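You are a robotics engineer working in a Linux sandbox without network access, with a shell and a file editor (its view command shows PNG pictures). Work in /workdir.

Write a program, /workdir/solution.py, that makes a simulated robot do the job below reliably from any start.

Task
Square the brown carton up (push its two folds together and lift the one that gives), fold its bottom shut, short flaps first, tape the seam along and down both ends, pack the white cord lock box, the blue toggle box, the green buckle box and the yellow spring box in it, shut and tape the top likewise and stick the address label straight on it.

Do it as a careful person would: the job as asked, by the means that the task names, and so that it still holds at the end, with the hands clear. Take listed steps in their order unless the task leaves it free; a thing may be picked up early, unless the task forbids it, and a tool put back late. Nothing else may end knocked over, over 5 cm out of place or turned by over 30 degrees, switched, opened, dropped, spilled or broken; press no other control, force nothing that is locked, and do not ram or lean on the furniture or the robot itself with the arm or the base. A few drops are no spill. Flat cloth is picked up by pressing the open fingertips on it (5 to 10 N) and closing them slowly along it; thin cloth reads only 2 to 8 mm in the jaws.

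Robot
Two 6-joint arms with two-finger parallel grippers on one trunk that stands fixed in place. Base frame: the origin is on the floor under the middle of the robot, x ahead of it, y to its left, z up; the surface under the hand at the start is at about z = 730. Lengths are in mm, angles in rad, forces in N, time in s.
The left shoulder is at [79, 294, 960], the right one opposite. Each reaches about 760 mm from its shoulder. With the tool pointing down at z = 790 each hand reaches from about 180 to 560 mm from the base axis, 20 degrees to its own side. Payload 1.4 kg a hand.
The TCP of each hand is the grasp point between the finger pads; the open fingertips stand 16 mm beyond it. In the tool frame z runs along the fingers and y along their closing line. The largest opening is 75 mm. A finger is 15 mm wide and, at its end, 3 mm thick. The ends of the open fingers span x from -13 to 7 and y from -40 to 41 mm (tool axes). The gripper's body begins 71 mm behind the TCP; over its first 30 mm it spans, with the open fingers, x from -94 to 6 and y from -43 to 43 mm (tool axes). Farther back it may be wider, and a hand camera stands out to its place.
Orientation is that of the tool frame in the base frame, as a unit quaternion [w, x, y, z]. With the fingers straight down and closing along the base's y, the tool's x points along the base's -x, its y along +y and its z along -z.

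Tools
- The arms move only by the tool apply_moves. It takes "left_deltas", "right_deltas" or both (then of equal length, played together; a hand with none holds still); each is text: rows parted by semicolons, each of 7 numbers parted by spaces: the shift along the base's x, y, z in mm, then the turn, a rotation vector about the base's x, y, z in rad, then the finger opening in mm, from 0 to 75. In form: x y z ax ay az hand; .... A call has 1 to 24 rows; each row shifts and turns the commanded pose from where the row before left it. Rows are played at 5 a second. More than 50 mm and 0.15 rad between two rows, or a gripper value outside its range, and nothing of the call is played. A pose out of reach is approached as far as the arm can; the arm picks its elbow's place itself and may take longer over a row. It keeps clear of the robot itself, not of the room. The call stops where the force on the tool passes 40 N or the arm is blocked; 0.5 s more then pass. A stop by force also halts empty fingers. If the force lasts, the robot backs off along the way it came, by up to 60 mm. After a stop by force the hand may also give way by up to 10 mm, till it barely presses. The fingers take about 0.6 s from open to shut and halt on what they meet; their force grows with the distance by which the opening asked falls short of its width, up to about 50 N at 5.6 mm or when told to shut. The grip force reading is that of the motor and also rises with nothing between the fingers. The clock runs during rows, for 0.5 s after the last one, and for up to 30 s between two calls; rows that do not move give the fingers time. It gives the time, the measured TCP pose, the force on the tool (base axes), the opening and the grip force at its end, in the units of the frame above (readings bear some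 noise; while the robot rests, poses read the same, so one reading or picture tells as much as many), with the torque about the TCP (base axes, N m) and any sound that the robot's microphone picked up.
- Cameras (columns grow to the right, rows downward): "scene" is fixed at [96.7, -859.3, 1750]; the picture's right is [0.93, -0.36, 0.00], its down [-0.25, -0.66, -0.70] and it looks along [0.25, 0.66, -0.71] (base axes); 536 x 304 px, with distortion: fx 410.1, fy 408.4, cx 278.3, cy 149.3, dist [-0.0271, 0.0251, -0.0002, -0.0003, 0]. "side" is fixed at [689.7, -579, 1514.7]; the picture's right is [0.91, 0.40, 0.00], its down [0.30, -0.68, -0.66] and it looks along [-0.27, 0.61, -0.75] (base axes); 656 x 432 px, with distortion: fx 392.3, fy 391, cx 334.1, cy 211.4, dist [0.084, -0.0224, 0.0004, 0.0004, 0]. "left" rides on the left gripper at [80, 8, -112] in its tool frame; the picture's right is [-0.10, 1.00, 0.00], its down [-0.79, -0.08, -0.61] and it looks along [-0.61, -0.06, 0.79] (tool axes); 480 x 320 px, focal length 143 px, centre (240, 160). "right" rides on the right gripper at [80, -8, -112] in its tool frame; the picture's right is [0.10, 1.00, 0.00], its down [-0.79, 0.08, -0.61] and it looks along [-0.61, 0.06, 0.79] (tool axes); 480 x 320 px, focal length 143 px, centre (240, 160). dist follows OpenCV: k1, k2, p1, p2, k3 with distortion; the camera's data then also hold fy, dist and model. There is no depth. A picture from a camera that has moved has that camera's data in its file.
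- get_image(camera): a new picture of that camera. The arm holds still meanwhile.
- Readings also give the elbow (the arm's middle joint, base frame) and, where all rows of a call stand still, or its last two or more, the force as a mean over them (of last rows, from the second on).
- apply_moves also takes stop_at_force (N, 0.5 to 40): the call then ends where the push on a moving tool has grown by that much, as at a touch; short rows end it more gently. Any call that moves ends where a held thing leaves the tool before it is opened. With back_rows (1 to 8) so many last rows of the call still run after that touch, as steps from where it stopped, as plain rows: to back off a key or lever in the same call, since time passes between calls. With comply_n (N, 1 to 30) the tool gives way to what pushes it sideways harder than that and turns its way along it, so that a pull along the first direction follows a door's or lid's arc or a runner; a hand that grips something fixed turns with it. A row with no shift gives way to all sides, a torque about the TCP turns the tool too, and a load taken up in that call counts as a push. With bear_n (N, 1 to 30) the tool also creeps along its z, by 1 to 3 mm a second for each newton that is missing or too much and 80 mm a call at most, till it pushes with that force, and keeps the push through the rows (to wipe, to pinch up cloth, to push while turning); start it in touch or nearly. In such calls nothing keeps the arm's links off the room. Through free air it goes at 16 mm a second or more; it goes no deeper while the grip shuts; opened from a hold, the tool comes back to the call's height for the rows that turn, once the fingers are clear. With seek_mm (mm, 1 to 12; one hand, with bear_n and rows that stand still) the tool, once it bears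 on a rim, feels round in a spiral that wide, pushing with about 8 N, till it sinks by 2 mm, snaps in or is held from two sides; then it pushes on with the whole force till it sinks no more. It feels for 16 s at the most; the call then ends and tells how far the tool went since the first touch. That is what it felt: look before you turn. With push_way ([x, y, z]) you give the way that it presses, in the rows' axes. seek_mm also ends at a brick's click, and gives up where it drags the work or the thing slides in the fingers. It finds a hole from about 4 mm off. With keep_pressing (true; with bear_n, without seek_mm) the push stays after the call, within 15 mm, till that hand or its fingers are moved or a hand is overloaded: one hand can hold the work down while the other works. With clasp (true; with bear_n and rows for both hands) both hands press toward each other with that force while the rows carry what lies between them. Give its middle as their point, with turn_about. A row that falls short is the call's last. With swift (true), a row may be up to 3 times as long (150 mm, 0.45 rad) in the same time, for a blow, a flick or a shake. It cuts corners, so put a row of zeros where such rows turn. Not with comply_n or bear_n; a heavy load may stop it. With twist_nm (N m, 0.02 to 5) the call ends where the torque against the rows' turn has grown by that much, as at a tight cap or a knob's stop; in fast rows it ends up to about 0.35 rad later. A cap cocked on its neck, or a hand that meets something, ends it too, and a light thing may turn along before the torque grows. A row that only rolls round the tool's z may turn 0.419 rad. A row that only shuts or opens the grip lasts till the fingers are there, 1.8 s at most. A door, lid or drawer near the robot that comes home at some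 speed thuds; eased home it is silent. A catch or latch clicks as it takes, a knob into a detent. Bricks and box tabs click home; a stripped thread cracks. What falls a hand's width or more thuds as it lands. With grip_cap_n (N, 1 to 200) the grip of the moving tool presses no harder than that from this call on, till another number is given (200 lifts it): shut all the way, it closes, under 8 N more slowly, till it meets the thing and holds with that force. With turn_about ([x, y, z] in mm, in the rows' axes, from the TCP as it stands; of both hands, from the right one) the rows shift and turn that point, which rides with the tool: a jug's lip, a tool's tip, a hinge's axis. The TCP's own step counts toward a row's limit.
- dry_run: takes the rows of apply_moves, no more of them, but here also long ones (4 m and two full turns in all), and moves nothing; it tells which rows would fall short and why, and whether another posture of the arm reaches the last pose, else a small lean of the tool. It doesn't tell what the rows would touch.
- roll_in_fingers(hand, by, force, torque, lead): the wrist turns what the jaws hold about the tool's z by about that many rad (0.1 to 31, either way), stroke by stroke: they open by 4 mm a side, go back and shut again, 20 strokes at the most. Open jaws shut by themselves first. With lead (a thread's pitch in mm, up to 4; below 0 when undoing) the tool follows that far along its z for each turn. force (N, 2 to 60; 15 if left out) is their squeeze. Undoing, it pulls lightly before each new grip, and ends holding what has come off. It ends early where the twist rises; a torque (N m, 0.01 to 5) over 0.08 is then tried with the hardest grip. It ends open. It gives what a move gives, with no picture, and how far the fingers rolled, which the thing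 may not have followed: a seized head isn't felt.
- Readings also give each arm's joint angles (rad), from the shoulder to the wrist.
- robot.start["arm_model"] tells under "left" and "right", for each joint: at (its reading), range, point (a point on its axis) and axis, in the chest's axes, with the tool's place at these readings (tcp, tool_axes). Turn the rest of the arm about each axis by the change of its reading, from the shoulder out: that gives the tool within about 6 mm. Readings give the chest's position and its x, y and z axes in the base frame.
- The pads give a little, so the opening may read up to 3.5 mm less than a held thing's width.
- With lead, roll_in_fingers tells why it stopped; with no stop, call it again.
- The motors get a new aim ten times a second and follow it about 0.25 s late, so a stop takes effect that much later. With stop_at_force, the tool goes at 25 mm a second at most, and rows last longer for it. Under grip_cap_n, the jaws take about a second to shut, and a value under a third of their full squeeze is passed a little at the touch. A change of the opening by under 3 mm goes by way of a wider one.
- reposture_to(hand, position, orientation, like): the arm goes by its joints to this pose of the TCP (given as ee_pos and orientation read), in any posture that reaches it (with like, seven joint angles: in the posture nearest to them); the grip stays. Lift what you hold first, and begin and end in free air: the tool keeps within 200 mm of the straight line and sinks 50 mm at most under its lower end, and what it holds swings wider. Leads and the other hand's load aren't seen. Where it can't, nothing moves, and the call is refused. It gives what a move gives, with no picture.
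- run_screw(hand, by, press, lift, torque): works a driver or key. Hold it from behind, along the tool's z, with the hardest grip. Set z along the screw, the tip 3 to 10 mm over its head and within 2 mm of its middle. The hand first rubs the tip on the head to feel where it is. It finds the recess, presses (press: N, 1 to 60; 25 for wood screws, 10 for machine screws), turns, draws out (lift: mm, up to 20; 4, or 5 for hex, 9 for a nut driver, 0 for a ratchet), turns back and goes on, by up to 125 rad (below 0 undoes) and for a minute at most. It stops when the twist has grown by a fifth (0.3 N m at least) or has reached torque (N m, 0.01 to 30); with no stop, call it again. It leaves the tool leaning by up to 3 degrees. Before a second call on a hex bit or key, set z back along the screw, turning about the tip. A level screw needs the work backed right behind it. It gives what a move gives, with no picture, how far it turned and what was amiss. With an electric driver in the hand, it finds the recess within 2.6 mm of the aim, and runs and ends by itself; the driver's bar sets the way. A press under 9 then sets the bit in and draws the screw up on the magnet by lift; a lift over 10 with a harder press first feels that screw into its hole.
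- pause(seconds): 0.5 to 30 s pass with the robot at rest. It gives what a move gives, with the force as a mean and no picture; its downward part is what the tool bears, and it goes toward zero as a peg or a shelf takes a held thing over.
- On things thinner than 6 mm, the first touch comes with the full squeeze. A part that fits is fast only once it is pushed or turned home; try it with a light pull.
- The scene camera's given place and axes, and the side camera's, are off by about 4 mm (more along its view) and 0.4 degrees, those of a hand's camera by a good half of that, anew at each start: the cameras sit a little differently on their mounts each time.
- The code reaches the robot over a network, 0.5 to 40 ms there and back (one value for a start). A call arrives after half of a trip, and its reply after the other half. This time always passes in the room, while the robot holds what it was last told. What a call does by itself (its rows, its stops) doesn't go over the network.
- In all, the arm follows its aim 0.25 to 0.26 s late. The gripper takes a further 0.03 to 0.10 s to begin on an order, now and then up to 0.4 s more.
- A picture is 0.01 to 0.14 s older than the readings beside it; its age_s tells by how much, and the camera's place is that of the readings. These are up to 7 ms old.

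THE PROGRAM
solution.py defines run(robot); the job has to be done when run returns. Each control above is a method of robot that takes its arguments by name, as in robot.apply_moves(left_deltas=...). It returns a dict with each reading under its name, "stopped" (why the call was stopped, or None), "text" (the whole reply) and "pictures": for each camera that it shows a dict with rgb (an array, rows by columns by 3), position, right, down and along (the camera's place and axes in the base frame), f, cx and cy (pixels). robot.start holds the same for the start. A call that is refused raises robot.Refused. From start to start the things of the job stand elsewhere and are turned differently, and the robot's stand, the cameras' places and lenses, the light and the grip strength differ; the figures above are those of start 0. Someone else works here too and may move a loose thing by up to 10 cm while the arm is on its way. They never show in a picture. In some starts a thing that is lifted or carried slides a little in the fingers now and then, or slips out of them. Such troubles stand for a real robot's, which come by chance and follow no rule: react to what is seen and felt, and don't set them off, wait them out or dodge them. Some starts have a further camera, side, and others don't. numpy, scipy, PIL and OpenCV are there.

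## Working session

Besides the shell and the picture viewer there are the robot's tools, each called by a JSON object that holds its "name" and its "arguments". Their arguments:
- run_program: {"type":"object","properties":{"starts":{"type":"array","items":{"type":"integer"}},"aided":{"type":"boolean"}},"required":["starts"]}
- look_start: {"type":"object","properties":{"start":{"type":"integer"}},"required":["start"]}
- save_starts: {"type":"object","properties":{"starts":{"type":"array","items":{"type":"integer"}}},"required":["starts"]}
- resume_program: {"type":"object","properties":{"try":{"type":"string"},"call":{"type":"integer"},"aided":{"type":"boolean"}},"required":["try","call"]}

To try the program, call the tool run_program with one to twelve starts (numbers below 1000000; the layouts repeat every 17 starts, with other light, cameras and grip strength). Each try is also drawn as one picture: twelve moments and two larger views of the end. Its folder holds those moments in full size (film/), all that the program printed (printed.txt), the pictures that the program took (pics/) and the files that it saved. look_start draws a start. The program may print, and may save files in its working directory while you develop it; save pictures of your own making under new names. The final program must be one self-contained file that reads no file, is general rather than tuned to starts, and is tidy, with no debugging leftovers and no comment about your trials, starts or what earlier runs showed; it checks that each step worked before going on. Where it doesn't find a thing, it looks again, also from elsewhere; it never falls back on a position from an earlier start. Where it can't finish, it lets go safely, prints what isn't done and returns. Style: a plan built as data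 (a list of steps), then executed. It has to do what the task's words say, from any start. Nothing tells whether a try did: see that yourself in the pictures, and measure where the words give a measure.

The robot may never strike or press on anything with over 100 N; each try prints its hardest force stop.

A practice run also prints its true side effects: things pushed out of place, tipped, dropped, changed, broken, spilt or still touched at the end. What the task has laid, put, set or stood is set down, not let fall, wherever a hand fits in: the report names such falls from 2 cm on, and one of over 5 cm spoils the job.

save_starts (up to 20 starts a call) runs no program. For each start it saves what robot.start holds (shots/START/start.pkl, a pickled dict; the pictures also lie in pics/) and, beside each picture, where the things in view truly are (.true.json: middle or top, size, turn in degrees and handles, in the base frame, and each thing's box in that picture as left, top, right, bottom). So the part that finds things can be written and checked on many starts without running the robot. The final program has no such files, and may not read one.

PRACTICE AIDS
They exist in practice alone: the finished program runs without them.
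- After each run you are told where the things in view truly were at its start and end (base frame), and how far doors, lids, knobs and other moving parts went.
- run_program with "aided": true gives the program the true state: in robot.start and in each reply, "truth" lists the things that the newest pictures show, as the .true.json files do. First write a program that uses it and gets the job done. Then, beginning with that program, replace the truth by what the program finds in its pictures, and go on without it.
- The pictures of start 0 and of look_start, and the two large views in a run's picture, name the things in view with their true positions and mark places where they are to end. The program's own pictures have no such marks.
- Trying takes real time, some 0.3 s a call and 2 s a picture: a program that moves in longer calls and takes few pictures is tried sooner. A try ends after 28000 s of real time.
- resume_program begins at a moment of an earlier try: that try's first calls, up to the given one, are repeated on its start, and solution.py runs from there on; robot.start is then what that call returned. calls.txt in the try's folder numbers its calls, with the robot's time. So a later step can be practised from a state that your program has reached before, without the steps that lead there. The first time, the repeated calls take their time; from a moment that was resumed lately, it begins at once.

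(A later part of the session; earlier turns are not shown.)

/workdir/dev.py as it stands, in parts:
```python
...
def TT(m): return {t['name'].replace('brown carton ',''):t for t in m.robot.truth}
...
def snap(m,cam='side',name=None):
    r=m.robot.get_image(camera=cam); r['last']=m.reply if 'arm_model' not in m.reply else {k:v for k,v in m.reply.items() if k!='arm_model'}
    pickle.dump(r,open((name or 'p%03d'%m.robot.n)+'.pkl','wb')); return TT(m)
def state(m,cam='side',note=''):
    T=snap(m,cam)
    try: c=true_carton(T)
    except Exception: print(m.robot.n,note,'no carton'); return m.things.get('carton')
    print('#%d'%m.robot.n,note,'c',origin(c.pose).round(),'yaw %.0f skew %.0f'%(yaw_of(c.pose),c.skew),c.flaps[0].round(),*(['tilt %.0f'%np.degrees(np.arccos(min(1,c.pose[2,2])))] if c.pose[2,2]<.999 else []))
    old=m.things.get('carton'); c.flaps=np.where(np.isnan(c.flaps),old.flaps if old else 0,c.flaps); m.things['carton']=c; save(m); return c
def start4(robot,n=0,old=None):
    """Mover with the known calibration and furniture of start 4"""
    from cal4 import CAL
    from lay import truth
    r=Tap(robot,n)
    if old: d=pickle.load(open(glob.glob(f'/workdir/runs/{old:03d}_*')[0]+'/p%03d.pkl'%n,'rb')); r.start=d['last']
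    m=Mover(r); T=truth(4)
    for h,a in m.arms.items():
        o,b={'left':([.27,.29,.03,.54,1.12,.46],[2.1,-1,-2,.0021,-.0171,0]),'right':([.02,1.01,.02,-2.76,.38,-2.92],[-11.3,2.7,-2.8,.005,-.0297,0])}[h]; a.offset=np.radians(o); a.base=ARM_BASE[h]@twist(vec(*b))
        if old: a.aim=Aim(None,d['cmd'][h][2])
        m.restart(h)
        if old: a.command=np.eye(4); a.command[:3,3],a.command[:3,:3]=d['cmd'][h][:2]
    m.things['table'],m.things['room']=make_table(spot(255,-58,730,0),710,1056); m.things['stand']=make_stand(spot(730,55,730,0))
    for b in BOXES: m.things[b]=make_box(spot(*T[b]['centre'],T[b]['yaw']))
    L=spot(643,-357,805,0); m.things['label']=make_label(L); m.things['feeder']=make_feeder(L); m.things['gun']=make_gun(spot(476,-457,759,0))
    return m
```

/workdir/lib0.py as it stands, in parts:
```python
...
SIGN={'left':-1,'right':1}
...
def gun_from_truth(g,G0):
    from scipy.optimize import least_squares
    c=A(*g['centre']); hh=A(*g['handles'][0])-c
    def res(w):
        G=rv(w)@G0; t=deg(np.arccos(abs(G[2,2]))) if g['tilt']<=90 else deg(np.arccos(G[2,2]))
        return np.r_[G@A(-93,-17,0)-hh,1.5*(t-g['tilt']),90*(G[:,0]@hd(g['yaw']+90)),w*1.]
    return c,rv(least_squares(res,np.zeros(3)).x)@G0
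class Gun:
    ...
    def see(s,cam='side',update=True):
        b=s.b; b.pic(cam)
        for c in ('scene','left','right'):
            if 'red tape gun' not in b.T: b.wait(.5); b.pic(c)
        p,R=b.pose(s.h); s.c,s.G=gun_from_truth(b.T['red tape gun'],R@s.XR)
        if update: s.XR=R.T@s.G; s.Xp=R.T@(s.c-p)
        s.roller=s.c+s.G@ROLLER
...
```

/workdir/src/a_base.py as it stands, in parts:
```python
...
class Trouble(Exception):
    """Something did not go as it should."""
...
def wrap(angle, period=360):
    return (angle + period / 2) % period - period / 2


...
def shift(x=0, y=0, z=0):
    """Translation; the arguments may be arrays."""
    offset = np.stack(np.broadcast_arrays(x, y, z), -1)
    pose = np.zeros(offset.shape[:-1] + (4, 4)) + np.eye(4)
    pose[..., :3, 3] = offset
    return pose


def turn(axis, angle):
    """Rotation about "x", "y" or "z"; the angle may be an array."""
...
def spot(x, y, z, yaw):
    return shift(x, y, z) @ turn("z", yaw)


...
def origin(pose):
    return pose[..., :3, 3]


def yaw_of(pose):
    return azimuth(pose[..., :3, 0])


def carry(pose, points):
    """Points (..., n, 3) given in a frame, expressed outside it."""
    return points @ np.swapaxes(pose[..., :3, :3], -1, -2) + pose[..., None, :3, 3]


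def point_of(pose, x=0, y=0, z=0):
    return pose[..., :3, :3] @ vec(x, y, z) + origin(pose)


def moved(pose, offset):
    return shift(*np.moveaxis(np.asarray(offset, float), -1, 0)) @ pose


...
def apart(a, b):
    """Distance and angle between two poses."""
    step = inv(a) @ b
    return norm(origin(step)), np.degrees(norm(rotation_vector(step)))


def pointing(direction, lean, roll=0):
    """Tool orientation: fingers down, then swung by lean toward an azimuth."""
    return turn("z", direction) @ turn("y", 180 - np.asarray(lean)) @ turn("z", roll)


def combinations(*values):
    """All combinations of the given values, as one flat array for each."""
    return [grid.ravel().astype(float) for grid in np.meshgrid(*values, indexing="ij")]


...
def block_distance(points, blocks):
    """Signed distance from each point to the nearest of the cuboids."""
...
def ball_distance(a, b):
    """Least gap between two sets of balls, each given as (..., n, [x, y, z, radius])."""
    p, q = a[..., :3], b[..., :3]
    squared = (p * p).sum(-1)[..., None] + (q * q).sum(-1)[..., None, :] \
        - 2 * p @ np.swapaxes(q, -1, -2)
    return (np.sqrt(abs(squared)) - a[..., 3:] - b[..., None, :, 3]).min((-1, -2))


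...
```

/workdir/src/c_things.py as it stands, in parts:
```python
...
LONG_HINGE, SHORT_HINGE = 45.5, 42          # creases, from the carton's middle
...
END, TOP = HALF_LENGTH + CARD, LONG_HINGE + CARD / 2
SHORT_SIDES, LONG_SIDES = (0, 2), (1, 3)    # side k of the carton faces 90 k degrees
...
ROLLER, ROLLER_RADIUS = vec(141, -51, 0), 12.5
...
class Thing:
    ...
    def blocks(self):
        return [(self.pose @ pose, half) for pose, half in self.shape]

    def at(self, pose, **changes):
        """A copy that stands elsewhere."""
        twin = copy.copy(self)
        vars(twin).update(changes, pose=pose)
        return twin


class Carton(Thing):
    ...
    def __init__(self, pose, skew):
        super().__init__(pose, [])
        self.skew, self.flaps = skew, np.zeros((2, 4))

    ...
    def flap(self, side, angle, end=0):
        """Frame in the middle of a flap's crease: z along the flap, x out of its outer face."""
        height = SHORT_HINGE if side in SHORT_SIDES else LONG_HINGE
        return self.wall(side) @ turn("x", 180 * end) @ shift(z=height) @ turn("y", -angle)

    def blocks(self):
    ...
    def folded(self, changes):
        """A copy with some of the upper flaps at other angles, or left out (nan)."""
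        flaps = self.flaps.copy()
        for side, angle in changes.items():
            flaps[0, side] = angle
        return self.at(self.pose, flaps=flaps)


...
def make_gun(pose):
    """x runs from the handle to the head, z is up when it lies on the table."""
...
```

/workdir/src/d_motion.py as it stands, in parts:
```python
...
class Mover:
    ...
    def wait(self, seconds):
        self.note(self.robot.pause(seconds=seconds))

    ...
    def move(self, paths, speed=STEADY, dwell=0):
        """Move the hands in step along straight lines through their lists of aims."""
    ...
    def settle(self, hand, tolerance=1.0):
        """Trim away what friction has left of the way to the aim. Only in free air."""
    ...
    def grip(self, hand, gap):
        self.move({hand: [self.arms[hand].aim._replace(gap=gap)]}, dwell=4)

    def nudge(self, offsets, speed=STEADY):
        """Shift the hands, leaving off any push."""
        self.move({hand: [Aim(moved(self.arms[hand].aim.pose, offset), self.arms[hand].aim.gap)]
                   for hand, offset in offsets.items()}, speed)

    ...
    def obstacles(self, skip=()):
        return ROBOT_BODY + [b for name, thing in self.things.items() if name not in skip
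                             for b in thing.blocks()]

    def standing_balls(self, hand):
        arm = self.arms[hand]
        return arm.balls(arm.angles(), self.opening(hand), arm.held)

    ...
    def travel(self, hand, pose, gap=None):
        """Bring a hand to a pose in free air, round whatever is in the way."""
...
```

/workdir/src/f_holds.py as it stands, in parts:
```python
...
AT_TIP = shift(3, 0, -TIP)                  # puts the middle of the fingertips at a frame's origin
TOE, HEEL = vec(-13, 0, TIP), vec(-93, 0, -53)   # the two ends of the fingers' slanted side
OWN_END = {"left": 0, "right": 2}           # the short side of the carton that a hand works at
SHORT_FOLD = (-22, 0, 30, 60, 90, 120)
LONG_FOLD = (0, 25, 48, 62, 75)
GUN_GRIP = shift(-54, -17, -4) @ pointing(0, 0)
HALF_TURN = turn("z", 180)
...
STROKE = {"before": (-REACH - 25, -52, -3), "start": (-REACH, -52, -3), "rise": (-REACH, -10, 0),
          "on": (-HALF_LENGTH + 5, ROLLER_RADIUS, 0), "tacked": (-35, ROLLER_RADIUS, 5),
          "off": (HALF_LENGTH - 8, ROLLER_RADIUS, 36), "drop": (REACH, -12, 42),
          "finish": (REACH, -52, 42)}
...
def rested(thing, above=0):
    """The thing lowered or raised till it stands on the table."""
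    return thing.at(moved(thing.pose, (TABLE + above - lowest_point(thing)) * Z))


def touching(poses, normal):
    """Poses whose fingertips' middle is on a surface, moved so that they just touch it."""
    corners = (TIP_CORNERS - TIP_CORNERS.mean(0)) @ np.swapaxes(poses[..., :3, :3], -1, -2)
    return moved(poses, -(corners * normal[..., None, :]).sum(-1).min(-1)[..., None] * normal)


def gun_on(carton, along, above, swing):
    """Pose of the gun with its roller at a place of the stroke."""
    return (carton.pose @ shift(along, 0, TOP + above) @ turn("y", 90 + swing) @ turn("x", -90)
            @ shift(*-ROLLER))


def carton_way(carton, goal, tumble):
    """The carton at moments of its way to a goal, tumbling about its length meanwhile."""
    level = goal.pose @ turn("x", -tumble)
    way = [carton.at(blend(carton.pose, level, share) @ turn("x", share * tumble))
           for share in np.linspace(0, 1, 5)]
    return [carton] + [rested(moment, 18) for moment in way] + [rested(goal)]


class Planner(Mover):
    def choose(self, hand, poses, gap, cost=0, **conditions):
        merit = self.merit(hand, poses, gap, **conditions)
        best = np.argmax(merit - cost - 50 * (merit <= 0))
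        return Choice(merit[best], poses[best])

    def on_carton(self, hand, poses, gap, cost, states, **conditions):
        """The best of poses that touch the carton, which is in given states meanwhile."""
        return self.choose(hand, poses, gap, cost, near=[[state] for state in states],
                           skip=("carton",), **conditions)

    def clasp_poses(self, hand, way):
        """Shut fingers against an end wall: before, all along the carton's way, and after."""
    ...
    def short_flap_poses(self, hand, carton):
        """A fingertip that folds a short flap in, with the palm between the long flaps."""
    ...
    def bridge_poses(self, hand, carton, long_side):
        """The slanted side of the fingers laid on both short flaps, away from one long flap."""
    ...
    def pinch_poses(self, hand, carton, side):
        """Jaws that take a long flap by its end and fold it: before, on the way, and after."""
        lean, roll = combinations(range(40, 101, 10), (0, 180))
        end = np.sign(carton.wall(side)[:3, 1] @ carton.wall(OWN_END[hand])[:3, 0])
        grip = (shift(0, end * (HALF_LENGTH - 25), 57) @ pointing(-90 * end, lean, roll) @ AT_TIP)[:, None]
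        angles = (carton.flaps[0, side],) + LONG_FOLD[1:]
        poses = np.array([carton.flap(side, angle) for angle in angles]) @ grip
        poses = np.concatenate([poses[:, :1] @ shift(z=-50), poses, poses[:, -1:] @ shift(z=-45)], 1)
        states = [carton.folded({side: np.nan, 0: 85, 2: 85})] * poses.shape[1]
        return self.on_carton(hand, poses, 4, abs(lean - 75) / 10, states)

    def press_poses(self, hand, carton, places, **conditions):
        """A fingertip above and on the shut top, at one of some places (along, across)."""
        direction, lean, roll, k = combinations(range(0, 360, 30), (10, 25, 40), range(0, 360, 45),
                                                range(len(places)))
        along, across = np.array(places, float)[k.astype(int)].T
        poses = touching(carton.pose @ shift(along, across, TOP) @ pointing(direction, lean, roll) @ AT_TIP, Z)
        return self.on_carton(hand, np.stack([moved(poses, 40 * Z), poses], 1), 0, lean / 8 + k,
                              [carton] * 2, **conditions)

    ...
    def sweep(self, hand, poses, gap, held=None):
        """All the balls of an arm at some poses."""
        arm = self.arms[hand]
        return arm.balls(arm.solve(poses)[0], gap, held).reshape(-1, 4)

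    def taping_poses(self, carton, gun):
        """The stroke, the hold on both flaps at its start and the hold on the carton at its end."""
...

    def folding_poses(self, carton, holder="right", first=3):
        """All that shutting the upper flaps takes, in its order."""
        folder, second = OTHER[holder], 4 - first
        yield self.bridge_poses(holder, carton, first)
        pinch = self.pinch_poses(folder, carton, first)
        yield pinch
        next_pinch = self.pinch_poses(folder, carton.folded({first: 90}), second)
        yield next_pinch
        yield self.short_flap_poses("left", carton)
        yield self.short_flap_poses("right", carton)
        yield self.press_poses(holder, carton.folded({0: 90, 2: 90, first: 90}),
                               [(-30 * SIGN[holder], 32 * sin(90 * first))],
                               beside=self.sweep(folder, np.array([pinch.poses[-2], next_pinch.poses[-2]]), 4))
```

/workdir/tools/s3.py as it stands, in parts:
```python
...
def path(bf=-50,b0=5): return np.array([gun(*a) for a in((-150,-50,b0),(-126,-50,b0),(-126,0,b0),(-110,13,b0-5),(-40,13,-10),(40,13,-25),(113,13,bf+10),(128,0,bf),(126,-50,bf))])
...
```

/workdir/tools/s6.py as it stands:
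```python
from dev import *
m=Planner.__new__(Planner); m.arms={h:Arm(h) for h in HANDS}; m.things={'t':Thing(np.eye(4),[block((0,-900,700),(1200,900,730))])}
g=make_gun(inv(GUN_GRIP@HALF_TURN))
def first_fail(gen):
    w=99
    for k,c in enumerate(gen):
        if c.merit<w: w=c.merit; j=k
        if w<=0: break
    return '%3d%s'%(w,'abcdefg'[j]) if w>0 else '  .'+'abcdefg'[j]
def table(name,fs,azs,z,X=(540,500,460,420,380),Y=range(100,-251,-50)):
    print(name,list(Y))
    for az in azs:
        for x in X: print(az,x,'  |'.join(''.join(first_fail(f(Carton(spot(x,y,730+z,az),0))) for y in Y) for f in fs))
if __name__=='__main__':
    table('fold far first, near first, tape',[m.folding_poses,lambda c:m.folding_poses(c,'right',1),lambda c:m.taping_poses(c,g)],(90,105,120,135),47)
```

```bash
cd /workdir; python3 - <<'E'
d=open('src/f_holds.py').read()
d=d.replace("LONG_FOLD = (0, 25, 48, 62, 75)","PINCH_FOLD = (0, 25, 46, 58)\nPUSH_FOLD = (-14, 0, 30, 60, 90)").replace("LONG_FOLD[1:]","PINCH_FOLD[1:]").replace("range(40, 101, 10), (0, 180))","range(20, 91, 5), (0, 180))").replace("abs(lean - 75) / 10","abs(lean - 60) / 10")
d=d[:d.index("    def folding_poses(")]+'''    def push_poses(self, hand, carton, side):
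        """A fingertip that pushes a long flap shut from outside."""
        direction, lean, roll = combinations(range(0, 360, 20), (25, 35, 45, 55), range(0, 360, 30))
        flaps = np.array([carton.flap(side, angle) for angle in PUSH_FOLD])
        places = shift(*point_of(flaps, CARD / 2, 0, 58).T)
        poses = touching(places @ pointing(direction, lean, roll)[:, None] @ AT_TIP, flaps[:, :3, 0])
        return self.on_carton(hand, poses, 0, self.awkwardness(hand, carton, direction),
                              [carton.folded({side: max(angle, 0)}) for angle in PUSH_FOLD])

    def backing_poses(self, hand, carton, side, **conditions):
        """A fingertip before and against a long wall, just under its crease."""
        direction, lean, roll = combinations(range(0, 360, 20), (15, 25, 35, 45, 55), range(0, 360, 30))
        wall = carton.wall(side)
        places = shift(*np.array([point_of(wall, out, 0, LONG_HINGE - 12) for out in (20, CARD / 2)]).T)
        poses = touching(places @ pointing(direction, lean, roll)[:, None] @ AT_TIP, wall[:3, 0])
        return self.on_carton(hand, poses, 0, self.awkwardness(hand, carton, direction), [carton] * 2,
                              **conditions)

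    def awkwardness(self, hand, carton, direction):
        """A cost for a hand that does not come from its own end of the carton."""
        return abs(wrap(direction + 180 - yaw_of(carton.wall(OWN_END[hand])))) / 15

    def folding_poses(self, carton, holder="right"):
        """All that shutting the upper flaps takes."""
        folder, far, near = OTHER[holder], 3, 1
        yield self.bridge_poses(holder, carton, far)
        pinch = self.pinch_poses(folder, carton, far)
        yield pinch
        yield self.short_flap_poses("left", carton)
        yield self.short_flap_poses("right", carton)
        half_shut = carton.folded({0: 88, 2: 88, far: 53})
        push = self.push_poses(holder, half_shut, near)
        yield push
        yield self.backing_poses(folder, half_shut, far, beside=self.sweep(holder, push.poses[[1, -1]], 0))
'''
open('src/f_holds.py','w').write(d)
E
cat > tools/s7.py <<'E'
from s6 import *
hs=lambda c:c.folded({0:88,2:88,3:53})
table('bridgeR pinchL short push+back',[lambda c:[m.bridge_poses('right',c,3)],lambda c:[m.pinch_poses('left',c,3)],lambda c:[m.short_flap_poses(h,c) for h in HANDS],lambda c:[m.push_poses('right',hs(c),1),m.backing_poses('left',hs(c),3)]],(60,75,90,105,120),47,(500,460,420,380),range(150,-201,-70))
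E
time python3 tools/s7.py
```

```text
bridgeR pinchL short push+back [150, 80, 10, -60, -130, -200]
60 500   .a  .a  .a  .a  .a  .a  |  .a  .a  .a  .a  .a  .a  |  .a  .a  .a  .a  .a  .a  |  7b  0b  .b  .b  .b  .b
60 460   .a  .a  .a  .a  .a  .a  |  .a  .a  .a  .a  .a  .a  |  3a  8a  6a  .a  .a  .a  | 14b  7b  0b  .b  .b  .b
60 420   .a  .a  .a  .a  .a  .a  |  .a  .a  .a  .a  .a  .a  | 24a 30a 29a 21a  6a  .a  | 24b 14b  5b  .b  .b  .b
60 380   .a  .a  .a  .a  .a  .a  |  .a  .a  .a  .a  .a  .a  | 30a 30a 28a 30a 28a  9a  | 27a 28b 14b  5b  .b  .b
75 500   .a  .a  .a  .a  1a 26a  |  .a  .a  .a  .a  .a  .a  | 15a 21a 21a 13a  .a  .a  |  6b  1b  .b  .b  .b  .b
75 460   .a  .a  .a  .a  .a 26a  |  .a  .a  .a  .a  .a  .a  | 28b 28a 30a 30a 18a  .a  | 14b  9b  2b  .b  .b  .b
75 420   .a  .a  .a  .a  .a 25a  |  .a  .a  .a  .a  .a  3a  | 30a 30a 29a 30a 30a  9a  | 24b 20b 10b  0b  .b  .b
75 380   .a  .a  .a  .a  .a 24a  |  .a  3a  9a 14a 16a 20a  | 30a 30a 30a 30a 30a 26a  | 30a 26b 21b 12b  0b  .b
90 500   .a  .a  0a 21a 30a 30a  |  .a  .a  .a 14a 19a 16a  |  8b 30a 30a 30a 15a  .a  |  8b  3b  .b  .b  .b  .b
90 460   .a  .a  .a 16a 27a 30a  |  .a  8a 20a 29a 30a 30a  | 26b 29b 30a 30a 29b  6a  | 22b 18b 10b  .b  .b  .b
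90 420   .a  .a  .a 10a 24a 30a  |  9a 26a 30a 25a 24a 30a  | 30a 30a 30a 30a 30a 22a  | 30a 26b 18b 13b  1b  .b
90 380   .a  .a  .a  3a 30a 30a  | 18a 30a 30a  8a  9a 18a  | 30a 30a 30a 30a 30a 29a  | 30a 30a 29b 22b 13b  0b
105 500   .a  .a  3a 13a 15a 13a  | 23a 27a 20a 16a 22a 30a  |  .b 12b 20b 22b 18b  .a  | 15b 14b 12b  2b  .b  .b
105 460   .a  1a 17a 30a 22a 18a  | 30a 17a  4a  3a  9a 23a  | 11b 30a 30a 30a 28a 13a  | 28b 28b 20b 18b  6b  .b
105 420   .a 11a 30a 26a 26a 18a  | 30a 19a  .a  .a  3a 13a  | 29b 29b 30a 30a 30a 28a  | 30a 28a 28a 26b 15b  3b
105 380   .a  3a 23a 30a 30a 18a  | 20a  4a  .a  .a  .a  3a  | 30a 30a 30a 28b 30a 30a  | 30a 28a 28a 28a 30a 15b
120 500   .a  .a  .a  .a  .a  .a  |  3a  .a  .a  3a 10a 29a  |  .b  .b  .b  .b  .b  .a  | 24b 30a 30a 25b 11b  .b
120 460   .a  .a  9a 16a  6a  .a  |  5a  .a  .a  .a  3a  4a  |  .b  .b  5b  8b  5b  .b  | 30a 30a 30a 30a 30a 11b
120 420   .a 13a 23a 18a 18a  5a  |  .a  .a  .a  .a  .a  2a  |  2b 18b 27b 30a 28b 12b  | 30a 30a 30a 30a 30a 30a
120 380   2a 18a 30a 16a 18a 15a  |  .a  .a  .a  .a  .a  .a  | 22b 30a 30a 30a 30a 25b  | 30a 30a 30a 30a 30a 30a
real	0m5.730s
user	0m9.520s
sys	0m0.239s
```

```bash
cd /workdir
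python3 - <<'E'
import re
d=open('src/f_holds.py').read()
def cut(d,name):
    i=d.index('    def '+name+'('); j=d.find('\n    def ',i+5); return d[:i]+(d[j+1:] if j>0 else '')
for n in('bridge_poses','pinch_poses','folding_poses','short_flap_poses','press_poses'): d=cut(d,n)
d=re.sub(r'TOE, HEEL.*\n','',d); d=re.sub(r'PINCH_FOLD.*\n','',d).replace('PUSH_FOLD','LONG_FOLD').replace("SHORT_FOLD = (-22, 0, 30, 60, 90, 120)","SHORT_FOLD = (-20, 0, 30, 60, 95, 125, 145, 160)\nON_STACK = 95                               # a short flap lies on the boxes")
d=d.replace("rested(moment, 18)","rested(moment, 16 if tumble else 5)")
d=d.rstrip()+'''

    def short_flap_poses(self, hand, carton, most=180):
        """A fingertip that folds a short flap in, with the palm between the long flaps."""
        side, angles = OWN_END[hand], np.minimum(SHORT_FOLD, most)
        first, aside, roll = combinations((25, 35, 45), (-12, -6, 0, 6, 12), (90, -90))
        poses = []
        for angle in angles:
            lean = first * np.interp(angle, (0, 95, 150), (1, 0.55, 0.04))
            tool = carton.wall(side) @ turn("x", aside) @ pointing(180, lean, roll)
            across = carton.wall(side)[:3, 1]
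            centring = np.clip(-(tool[:, :3, :3] @ vec(-40, 0, -85)) @ across, -42, 42)
            tool[:, :3, 3] = point_of(carton.flap(side, angle), 4, 0, 55) + centring[:, None] * across
            poses.append(tool @ AT_TIP)
        states = [carton.folded({side: max(angle, 0) if angle < 130 else np.nan}) for angle in angles]
        return self.on_carton(hand, np.stack(poses, 1), 0, abs(aside) / 3 + (45 - first) / 5, states)

    def press_poses(self, hand, carton, places, height=TOP, **conditions):
        """A fingertip above and on the top, at one of some places (along, across)."""
        direction, lean, roll, k = combinations(range(0, 360, 30), (10, 25, 40), range(0, 360, 45),
                                                range(len(places)))
        along, across = np.array(places, float)[k.astype(int)].T
        poses = touching(carton.pose @ shift(along, across, height) @ pointing(direction, lean, roll) @ AT_TIP, Z)
        return self.on_carton(hand, np.stack([moved(poses, 50 * Z), poses], 1), 0, lean / 8 + k,
                              [carton] * 2, **conditions)

    def long_flap_poses(self, carton, side, packed=False):
        """The hand that pushes a long flap shut, its poses, and those of the other hand.

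        The other hand backs the opposite wall or, on the boxes, holds the short flap down.
        """
        options = []
        for hand in ("left",) if packed else ("right", "left")[::int(sin(90 * side))]:
            push = self.push_poses(hand, carton, side)
            beside = self.sweep(hand, push.poses[[1, -1]], 0)
            if packed:
                hold = self.press_poses("right", carton.folded({2: ON_STACK, side: 70}),
                                        [(-62, -26 * sin(90 * side))], SHORT_HINGE - 3, beside=beside)
            else:
                hold = self.backing_poses(OTHER[hand], carton, 4 - side, beside=beside)
            options.append((hand, push, hold))
            if min(push.merit, hold.merit) > AMPLE:
                break
        return max(options, key=lambda option: min(option[1].merit, option[2].merit))

    def folding_poses(self, carton, packed):
        """All that shutting the upper flaps takes."""
        yield self.short_flap_poses("left", carton)
        yield self.short_flap_poses("right", carton, ON_STACK if packed else 180)
        yield from self.long_flap_poses(carton.folded({0: 90, 2: 90}), FAR, packed)[1:]
        yield from self.long_flap_poses(carton.folded({0: 90, 2: 90, FAR: 53}), NEAR)[1:]

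    def footing(self, thing, skip):
        """Room (mm) that a thing on the table has from the edge and from the other things."""
        corners = np.array(list(itertools.product((-1, 0, 1), repeat=3)), float)
        points = np.vstack([carry(pose, corners * half) for pose, half in thing.blocks()])
        (table, half), = self.things["table"].blocks()
        feet = carry(inv(table), points[points[:, 2] < points[:, 2].min() + 8])
        inside = (half[:2] - abs(feet[:, :2])).min()
        return min(inside + OVERHANG, block_distance(points, self.obstacles(skip + ("table",))).min() - 8)

    def best_place(self, places, needs, patience=70):
        """The first of some places where all needs are amply met, or else the best."""
        best, most = None, 0
        for count, place in enumerate(places):
            merit = np.inf
            for choice in needs(place):
                merit = min(merit, choice.merit)
                if merit <= most:
                    break
            if merit > most:
                best, most = place, merit
            if most > AMPLE * (1 - count / patience) and best:
                break
        return best

    def carton_places(self, carton, ideal, yaws):
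        """The carton at free places of the table, those near an ideal (x, y, yaw) first."""
        level = inv(spot(*origin(carton.pose), yaw_of(carton.pose))) @ carton.pose
        x, y, yaw = combinations(range(340, 601, 30), range(-270, 271, 45), yaws)
        for k in np.argsort(norm((np.c_[x, y, yaw] - ideal) * vec(1, 0.55, 3), axis=1)):
            place = rested(carton.at(spot(x[k], y[k], 0, yaw[k]) @ level))
            if self.footing(place, ("carton",)) > 0:
                yield place
'''
d=d.replace("GUN_GRIP =","NEAR, FAR = LONG_SIDES\nAMPLE = 18                                  # merit that needs no bettering\nOVERHANG = 5                                # of a corner beyond the table's edge\nGUN_GRIP =")
open('src/f_holds.py','w').write(d)
E
cat > src/g_steps.py <<'E'


# ---------------------------------------------------------------------------
# The steps of the job
# ---------------------------------------------------------------------------

CREASE_TIME = 14                            # seconds that a fold is held to make it stay
SHORT_PUSH, LONG_PUSH = 4.5, 7


class Job(Planner):
    def park(self, hand):
        """Take a hand out of the way, to its own side."""
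        x, y, z, lean = combinations((280, 340), (260, 320, 380), (960, 1020), (20, 40))
        poses = shift(x, -SIGN[hand] * y, z) @ pointing(0, lean)
        arm = self.arms[hand]
        choice = self.choose(hand, poses[:, None], OPEN, abs(y - 350) / 20, held=arm.held)
        self.travel(hand, choice.poses[0])

    def reach(self, targets, gap=0):
        """Bring both hands to poses in free air, one after the other."""
        first, second = HANDS
        if ball_distance(self.sweep(first, targets[first], gap), self.standing_balls(second)) < ROOM:
            first, second = second, first
            if ball_distance(self.sweep(first, targets[first], gap), self.standing_balls(second)) < ROOM:
                self.park(second)
        for hand in (first, second):
            self.travel(hand, targets[hand], gap)

    @staticmethod
    def poses_of(choice, purpose):
        if choice.merit <= -6:
            raise Trouble("no room to " + purpose)
        return choice.poses

    # -- Moving the carton ---------------------------------------------------

    def clasp(self, goal, tumble=0):
        """Carry the carton between the two hands."""
        carton = self.things["carton"]
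        way = carton_way(carton, goal, tumble)
        poses = {hand: self.poses_of(self.clasp_poses(hand, way), "clasp the carton") for hand in HANDS}
        self.reach({hand: poses[hand][0] for hand in HANDS})
        squeeze = 5 + 1.3 * carton.weight
        paths = {}
        for hand in HANDS:
            bearing = [0] + [carton.weight / 2] * (len(way) - 2) + [0]
            paths[hand] = [Aim(pose, 0, lift * Z - squeeze * moment.wall(OWN_END[hand])[:3, 0])
                           for pose, moment, lift in zip(poses[hand][1:], way, bearing)]
        self.move({hand: [Aim(poses[hand][1])] + paths[hand][:2] for hand in HANDS}, SLOW)
        self.move({hand: paths[hand][2:-1] for hand in HANDS}, 12)
        self.things["carton"] = way[-1]
        self.move({hand: [paths[hand][-1], Aim(poses[hand][-2]), Aim(poses[hand][-1])] for hand in HANDS}, SLOW)

    def place_carton(self, needs, ideal, yaws, tumble=0):
        """Bring the carton to a place that meets some needs."""
        carton = self.see_carton()
        if not tumble and self.footing(carton, ("carton",)) > -8 \
                and all(choice.merit > AMPLE / 2 for choice in needs(carton)):
            return

        def all_needs(place):
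            yield from needs(place)
            for hand in HANDS:
                yield self.clasp_poses(hand, carton_way(carton, place, tumble))

        turned = carton.at(carton.pose @ turn("x", tumble))
        goal = self.best_place(self.carton_places(turned, ideal, yaws), all_needs)
        if goal is None:
            raise Trouble("no place to work on the carton")
        self.clasp(goal, tumble)

    # -- Folding -------------------------------------------------------------

    def fold_short_flaps(self, packed):
        carton = self.see_carton()
        most = {"left": 180, "right": ON_STACK if packed else 180}
        poses = {hand: self.poses_of(self.short_flap_poses(hand, carton, most[hand]), "fold a short flap")
                 for hand in HANDS}
        paths = {}
        for hand in HANDS:
            angles = np.minimum(SHORT_FOLD, most[hand])
            pushes = np.where(angles < SHORT_FOLD, 14, np.where(angles > 0, SHORT_PUSH, 1))
            paths[hand] = [Aim(pose, 0, -push * carton.flap(OWN_END[hand], angle)[:3, 0])
                           for pose, angle, push in zip(poses[hand], angles, pushes)][1:]
        self.reach({hand: poses[hand][0] for hand in HANDS})
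        self.move(paths, 10)
        self.wait(CREASE_TIME)
        self.peek("short held")
        self.move({hand: [Aim(pose) for pose in poses[hand][-2:1:-1]] for hand in HANDS}, 10)
        self.things["carton"] = carton.folded({0: 92, 2: 58 if packed else 92})

    def fold_long_flap(self, side, packed):
        carton = self.see_carton()
        hand, push, hold = self.long_flap_poses(carton, side, packed)
        push, hold = self.poses_of(push, "fold a long flap"), self.poses_of(hold, "steady the carton")
        helper = OTHER[hand]
        self.reach({hand: push[0], helper: hold[0]})
        down = -18 * Z if packed else np.zeros(3)
        forces = [-LONG_PUSH * carton.flap(side, angle)[:3, 0] for angle in LONG_FOLD[1:]]
        self.move({helper: [Aim(hold[1]), Aim(hold[1], 0, down)]}, SLOW)
        self.move({hand: [Aim(push[1])] + [Aim(pose, 0, force) for pose, force in zip(push[1:], forces)],
                   helper: [Aim(hold[1], 0, down - 0.85 * force * vec(1, 1, 0)) for force in [0 * Z] + forces]}, SLOW)
        self.move({hand: [Aim(push[-1], 0, 1.4 * forces[-1])]}, SLOW)
        self.wait(CREASE_TIME)
        self.peek("long held")
        self.move({hand: [Aim(push[-1]), Aim(push[-2]), Aim(push[-3])],
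                   helper: [Aim(hold[1]), Aim(hold[0])]}, SLOW)
        self.things["carton"] = carton.folded({0: 90, 2: 90, side: 53})

    # -- Taping --------------------------------------------------------------

    def pick(self, hand, name, grip, gap):
        """Take a thing from the table; grip is the tool's pose in the thing's frame."""
        thing = self.things[name]
        pose = thing.pose @ grip
        self.travel(hand, pose @ shift(z=-65), gap)
        self.settle(hand)
        self.move({hand: [Aim(pose, gap)]}, 10, dwell=1)
        self.grip(hand, 0)
        self.arms[hand].held = self.things.pop(name).at(inv(self.arms[hand].pose()) @ thing.pose)
        self.nudge({hand: 70 * Z}, 10)

    def put(self, hand, name, pose, gap):
        """Set down what a hand holds."""
        arm = self.arms[hand]
        tool = pose @ inv(arm.held.pose)
        self.travel(hand, moved(tool, 60 * Z))
        self.move({hand: [Aim(tool)]}, SLOW, dwell=1)
        self.things[name], arm.held = arm.held.at(pose), None
        self.move({hand: [Aim(tool)]}, dwell=2)
        self.grip(hand, gap)
        self.move({hand: [Aim(tool @ shift(z=-65), gap)]})

    def tape(self):
        right = self.arms["right"]
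        carton = self.see_carton()
        gun = right.held
        _, straddle, pin = (self.poses_of(choice, "tape the seam") for choice in self.taping_poses(carton, gun))
        along = carton.pose[:3, 0]

        def roll(place, push=(0, 0), off=(0, 0)):
            u, w, swing = STROKE[place]
            return Aim(gun_on(carton, u + off[0], w + off[1], swing) @ inv(right.held.pose), 0,
                       push[0] * along + push[1] * Z, point_of(right.held.pose, *ROLLER))

        self.travel("right", roll("before").pose)
        self.travel("left", straddle[0], OPEN)
        self.move({"left": [Aim(moved(straddle[1], 30 * Z), OPEN), Aim(moved(straddle[1], 15 * Z), OPEN, -10 * Z),
                            Aim(straddle[1], OPEN, -24 * Z)]}, SLOW, dwell=2)
        carton = self.see_carton()
        along = carton.pose[:3, 0]
        self.see_held_gun()
        self.move({"right": [roll("before")]}, SLOW, dwell=1)
        self.settle("right")
        for aims in ([roll("start"), roll("start", (5, 0))], [roll("rise", (4, 1))], [roll("rise", (0, 1), (-1, 0))],
                     [roll("rise", (0, 1), (-3, 14)), roll("on", (1, 0), (-14, 3)), roll("on", (1, 0), (0, 2))],
                     [roll("on", (1, -5))], [roll("tacked", (1, -6))]):
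            self.move({"right": aims}, 6)
            self.peek("stroke")
        self.move({"left": [Aim(straddle[1], OPEN), Aim(straddle[0], OPEN)]}, SLOW)
        self.travel("left", pin[0], 0)
        self.move({"left": [Aim(pin[1]), Aim(pin[1], 0, -20 * Z)]}, SLOW)
        for aims in ([roll("off", (1, -5))], [roll("off", (1, 0), (0, 1))],
                     [roll("off", (1, 0), (16, 3)), roll("drop", (0, -1), (3, 16)), roll("drop", (0, -1), (2, 0))],
                     [roll("drop", (-4, -1))], [roll("finish", (-4, -1))]):
            self.move({"right": aims}, 6)
            self.peek("stroke")
E
cat >> dev.py <<'E'
def true_pose(m,name,cams=('side','scene')):
    t=snap(m,'side').get(name)
    return None if t is None else spot(*t['centre'],t['yaw'])
class TruthJob(Job):
    def see_carton(m):
        w=m.things['carton'].weight if 'carton' in m.things else 1; c=state(m); c.weight=w; return c
    def gun_truth(m):
        g=TT(m).get('red tape gun'); a=m.arms['right']
        if not g: return None
        c,R=lib0.gun_from_truth(g,(a.pose()@a.held.pose)[:3,:3]); P=shift(*c); P[:3,:3]=R; return P
    def see_held_gun(m):
        snap(m); P=m.gun_truth(); a=m.arms['right']
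        if P is not None: print('in hand',apart(a.held.pose,inv(a.pose())@P)); a.held.pose=inv(a.pose())@P
    def peek(m,note):
        F=lambda h:'%s%s'%((point_of(m.arms[h].pose(),*m.arms[h].aim.at)-point_of(m.arms[h].aim.pose,*m.arms[h].aim.at)).round(),np.round(m.reply[h+'_wrist_force']))
        c=state(m,note=note+' L'+F('left')+' R'+F('right'))
        if m.arms['right'].held and (P:=m.gun_truth()) is not None: P=inv(c.pose)@P; print('    roller',(point_of(P,*ROLLER)-TOP*Z).round(),'swing %.0f'%np.degrees(np.arcsin(-P[0,0])),'axis',(P[:3,2]*57.3).round())
E
sed -i 's/m=Mover(r); T=truth(4)/m=TruthJob(r); T=truth(4)/' dev.py
sed -i 's/super().__init__(pose, \[\])/super().__init__(pose, [], weight=1)/' src/c_things.py
cat > solution.py <<'E'
import sys; sys.path.insert(0,'/workdir')
from dev import *
def run(robot):
    m=start4(robot,61,31); t0=time.time()
    m.place_carton(lambda c:m.folding_poses(c,False),(410,0,110),range(75,136,15)); print(time.time()-t0)
    m.fold_short_flaps(False); m.fold_long_flap(FAR,False); m.fold_long_flap(NEAR,False); m.see_carton(); print(time.time()-t0)
    g=make_gun(inv(GUN_GRIP@HALF_TURN))
    m.place_carton(lambda c:m.taping_poses(c,g),(470,0,133),range(110,156,8)); m.see_carton(); print(time.time()-t0)
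    m.park('left')
    m.pick('right','gun',GUN_GRIP,60); m.put('right','gun',spot(383,-431,759,73),60)
    P=true_pose(m,'red tape gun'); print(P)
    if P is not None: m.things['gun'].pose=P
    m.pick('right','gun',GUN_GRIP@HALF_TURN,60)
    m.tape(); print(time.time()-t0)
E
```

```text
(no output)
```

{"name": "resume_program", "arguments": {"try": "031_start4", "call": 61, "aided": true}}

```text
start 4: the program crashed; ended at 83 s after 9 calls; force stops 0; side effects: none; picture: runs/053_start4/film.png
truly, at the start (base frame, mm): white cord lock box middle [525.0, 378.0, 748.0], turned 149.0 degrees; brown carton inside top [408.0, 23.0, 808.0], turned -90.0 degrees; blue toggle box middle [325.0, 371.0, 748.0], turned -108.0 degrees; green buckle box middle [616.0, 167.0, 748.0], turned -173.0 degrees; yellow spring box middle [493.0, 209.0, 748.0], turned 143.0 degrees; address label middle [643.0, -357.0, 805.0], turned -90.0 degrees; brown carton back bottom flap middle [364.0, -127.0, 741.0], turned to 0.0 degrees (shut 90.0, open 0.0); brown carton left bottom flap middle [368.0, 58.0, 738.0], turned to 0.0 degrees (shut 90.0, open 0.0); brown carton front bottom flap middle [364.0, 23.0, 732.0], turned to 0.0 degrees (shut 90.0, open 0.0); brown carton right bottom flap middle [368.0, -162.0, 734.0], turned to -0.0 degrees (shut 90.0, open 0.0); brown carton left wall middle [448.0, 58.0, 738.0], turned to 2.0 degrees (shut 90.0, open 0.0); brown carton back wall middle [448.0, -127.0, 741.0], turned to 178.0 degrees (shut 90.0, open 0.0); brown carton right wall middle [448.0, -162.0, 734.0], turned to 2.0 degrees (shut 90.0, open 0.0); brown carton left top flap middle [528.0, 58.0, 738.0], turned to 0.0 degrees (shut 90.0,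 open 0.0); brown carton front top flap middle [532.0, 23.0, 732.0], turned to 0.0 degrees (shut 90.0, open 0.0); brown carton back top flap middle [532.0, -127.0, 741.0], turned to 0.0 degrees (shut 90.0, open 0.0)
truly, at the end (base frame, mm): brown carton middle [356.0, -95.0, 851.0], turned -91.0 degrees; white cord lock box middle [525.0, 378.0, 748.0], turned 149.0 degrees; brown carton inside top [433.0, -97.0, 891.0], turned -91.0 degrees; blue toggle box middle [325.0, 371.0, 748.0], turned -108.0 degrees; green buckle box middle [616.0, 167.0, 748.0], turned -173.0 degrees; yellow spring box middle [491.0, 217.0, 748.0], turned 145.0 degrees; address label middle [643.0, -357.0, 805.0], turned -90.0 degrees; brown carton left wall middle [436.0, 23.0, 851.0], turned to 96.3 degrees (shut 90.0, open 0.0); brown carton right wall middle [431.0, -200.0, 851.0], turned to 96.3 degrees (shut 90.0, open 0.0); brown carton left bottom flap middle [436.0, 23.0, 931.0], turned to 0.0 degrees (shut 90.0, open 0.0); brown carton right bottom flap middle [430.0, -200.0, 931.0], turned to -0.0 degrees (shut 90.0, open 0.0); brown carton right top flap middle [430.0, -200.0, 772.0], turned to -0.0 degrees (shut 90.0, open 0.0); brown carton left top flap middle [436.0, 23.0, 772.0], turned to 1.0 degrees (shut 90.0, open 0.0); brown carton back wall middle [510.0, -82.0, 851.0], turned to 83.7 degrees (shut 90.0, open 0.0); brown carton front bottom flap middle [357.0, -95.0, 935.0], turned to 0.1 degrees (shut 90.0, open 0.0); brown carton front top flap middle [357.0, -95.0, 768.0], turned to 1.1 degrees (shut 90.0, open 0.0)
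truly, parts that move: brown carton back bottom flap turns from 90 (shut) to 0 (open) degrees: 0 at the start, 0 to 0 on the way, 0 at the end; brown carton left bottom flap turns from 90 (shut) to 0 (open) degrees: 0 at the start, 0 to 0 on the way, 0 at the end; brown carton front bottom flap turns from 90 (shut) to 0 (open) degrees: 0 at the start, 0 to 0.1 on the way, 0.1 at the end; brown carton right bottom flap turns from 90 (shut) to 0 (open) degrees: -0 at the start, -0 to -0 on the way, -0 at the end; brown carton left wall turns from 90 (shut) to 0 (open) degrees: 2 at the start, 2 to 135 on the way, 96.3 at the end; brown carton back wall turns from 90 (shut) to 0 (open) degrees: 178 at the start, 45 to 178 on the way, 83.7 at the end; brown carton right wall turns from 90 (shut) to 0 (open) degrees: 2 at the start, 2 to 135 on the way, 96.3 at the end; brown carton left top flap turns from 90 (shut) to 0 (open) degrees: 0 at the start, 0 to 1 on the way, 1 at the end
#62  c [449. -37. 851.] yaw 83 skew -8 [ 0.  0. -0.  0.]
22.888108253479004
#70  c [433. -88. 851.] yaw 89 skew -6 [ 0.  0. -0. nan]
Traceback (most recent call last):
  File "solution.py", line 6, in run
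    m.fold_short_flaps(False); m.fold_long_flap(FAR,False); m.fold_long_flap(NEAR,False); m.see_carton(); print(time.time()-t0)
    ~~~~~~~~~~~~~~~~~~^^^^^^^
  File "/workdir/src/g_steps.py", line 86, in fold_short_flaps
    self.reach({hand: poses[hand][0] for hand in HANDS})
    ~~~~~~~~~~^^^^^^^^^^^^^^^^^^^^^^^^^^^^^^^^^^^^^^^^^^
  File "/workdir/src/g_steps.py", line 28, in reach
    self.travel(hand, targets[hand], gap)
    ~~~~~~~~~~~^^^^^^^^^^^^^^^^^^^^^^^^^^
  File "/workdir/src/d_motion.py", line 196, in travel
    corners = self.route(hand, arm.solve(arm.aim.pose)[0], goal, width)
  File "/workdir/src/d_motion.py", line 157, in route
    nodes = self.stepping_stones(hand, start, goal, count)
  File "/workdir/src/d_motion.py", line 183, in stepping_stones
    poses = arm.tool(q) @ shift(z=-self.random.uniform(0, 80, count) * size[:, 0])
            ^^^
NameError: name 'arm' is not defined. Did you mean: 'Arm'?
```

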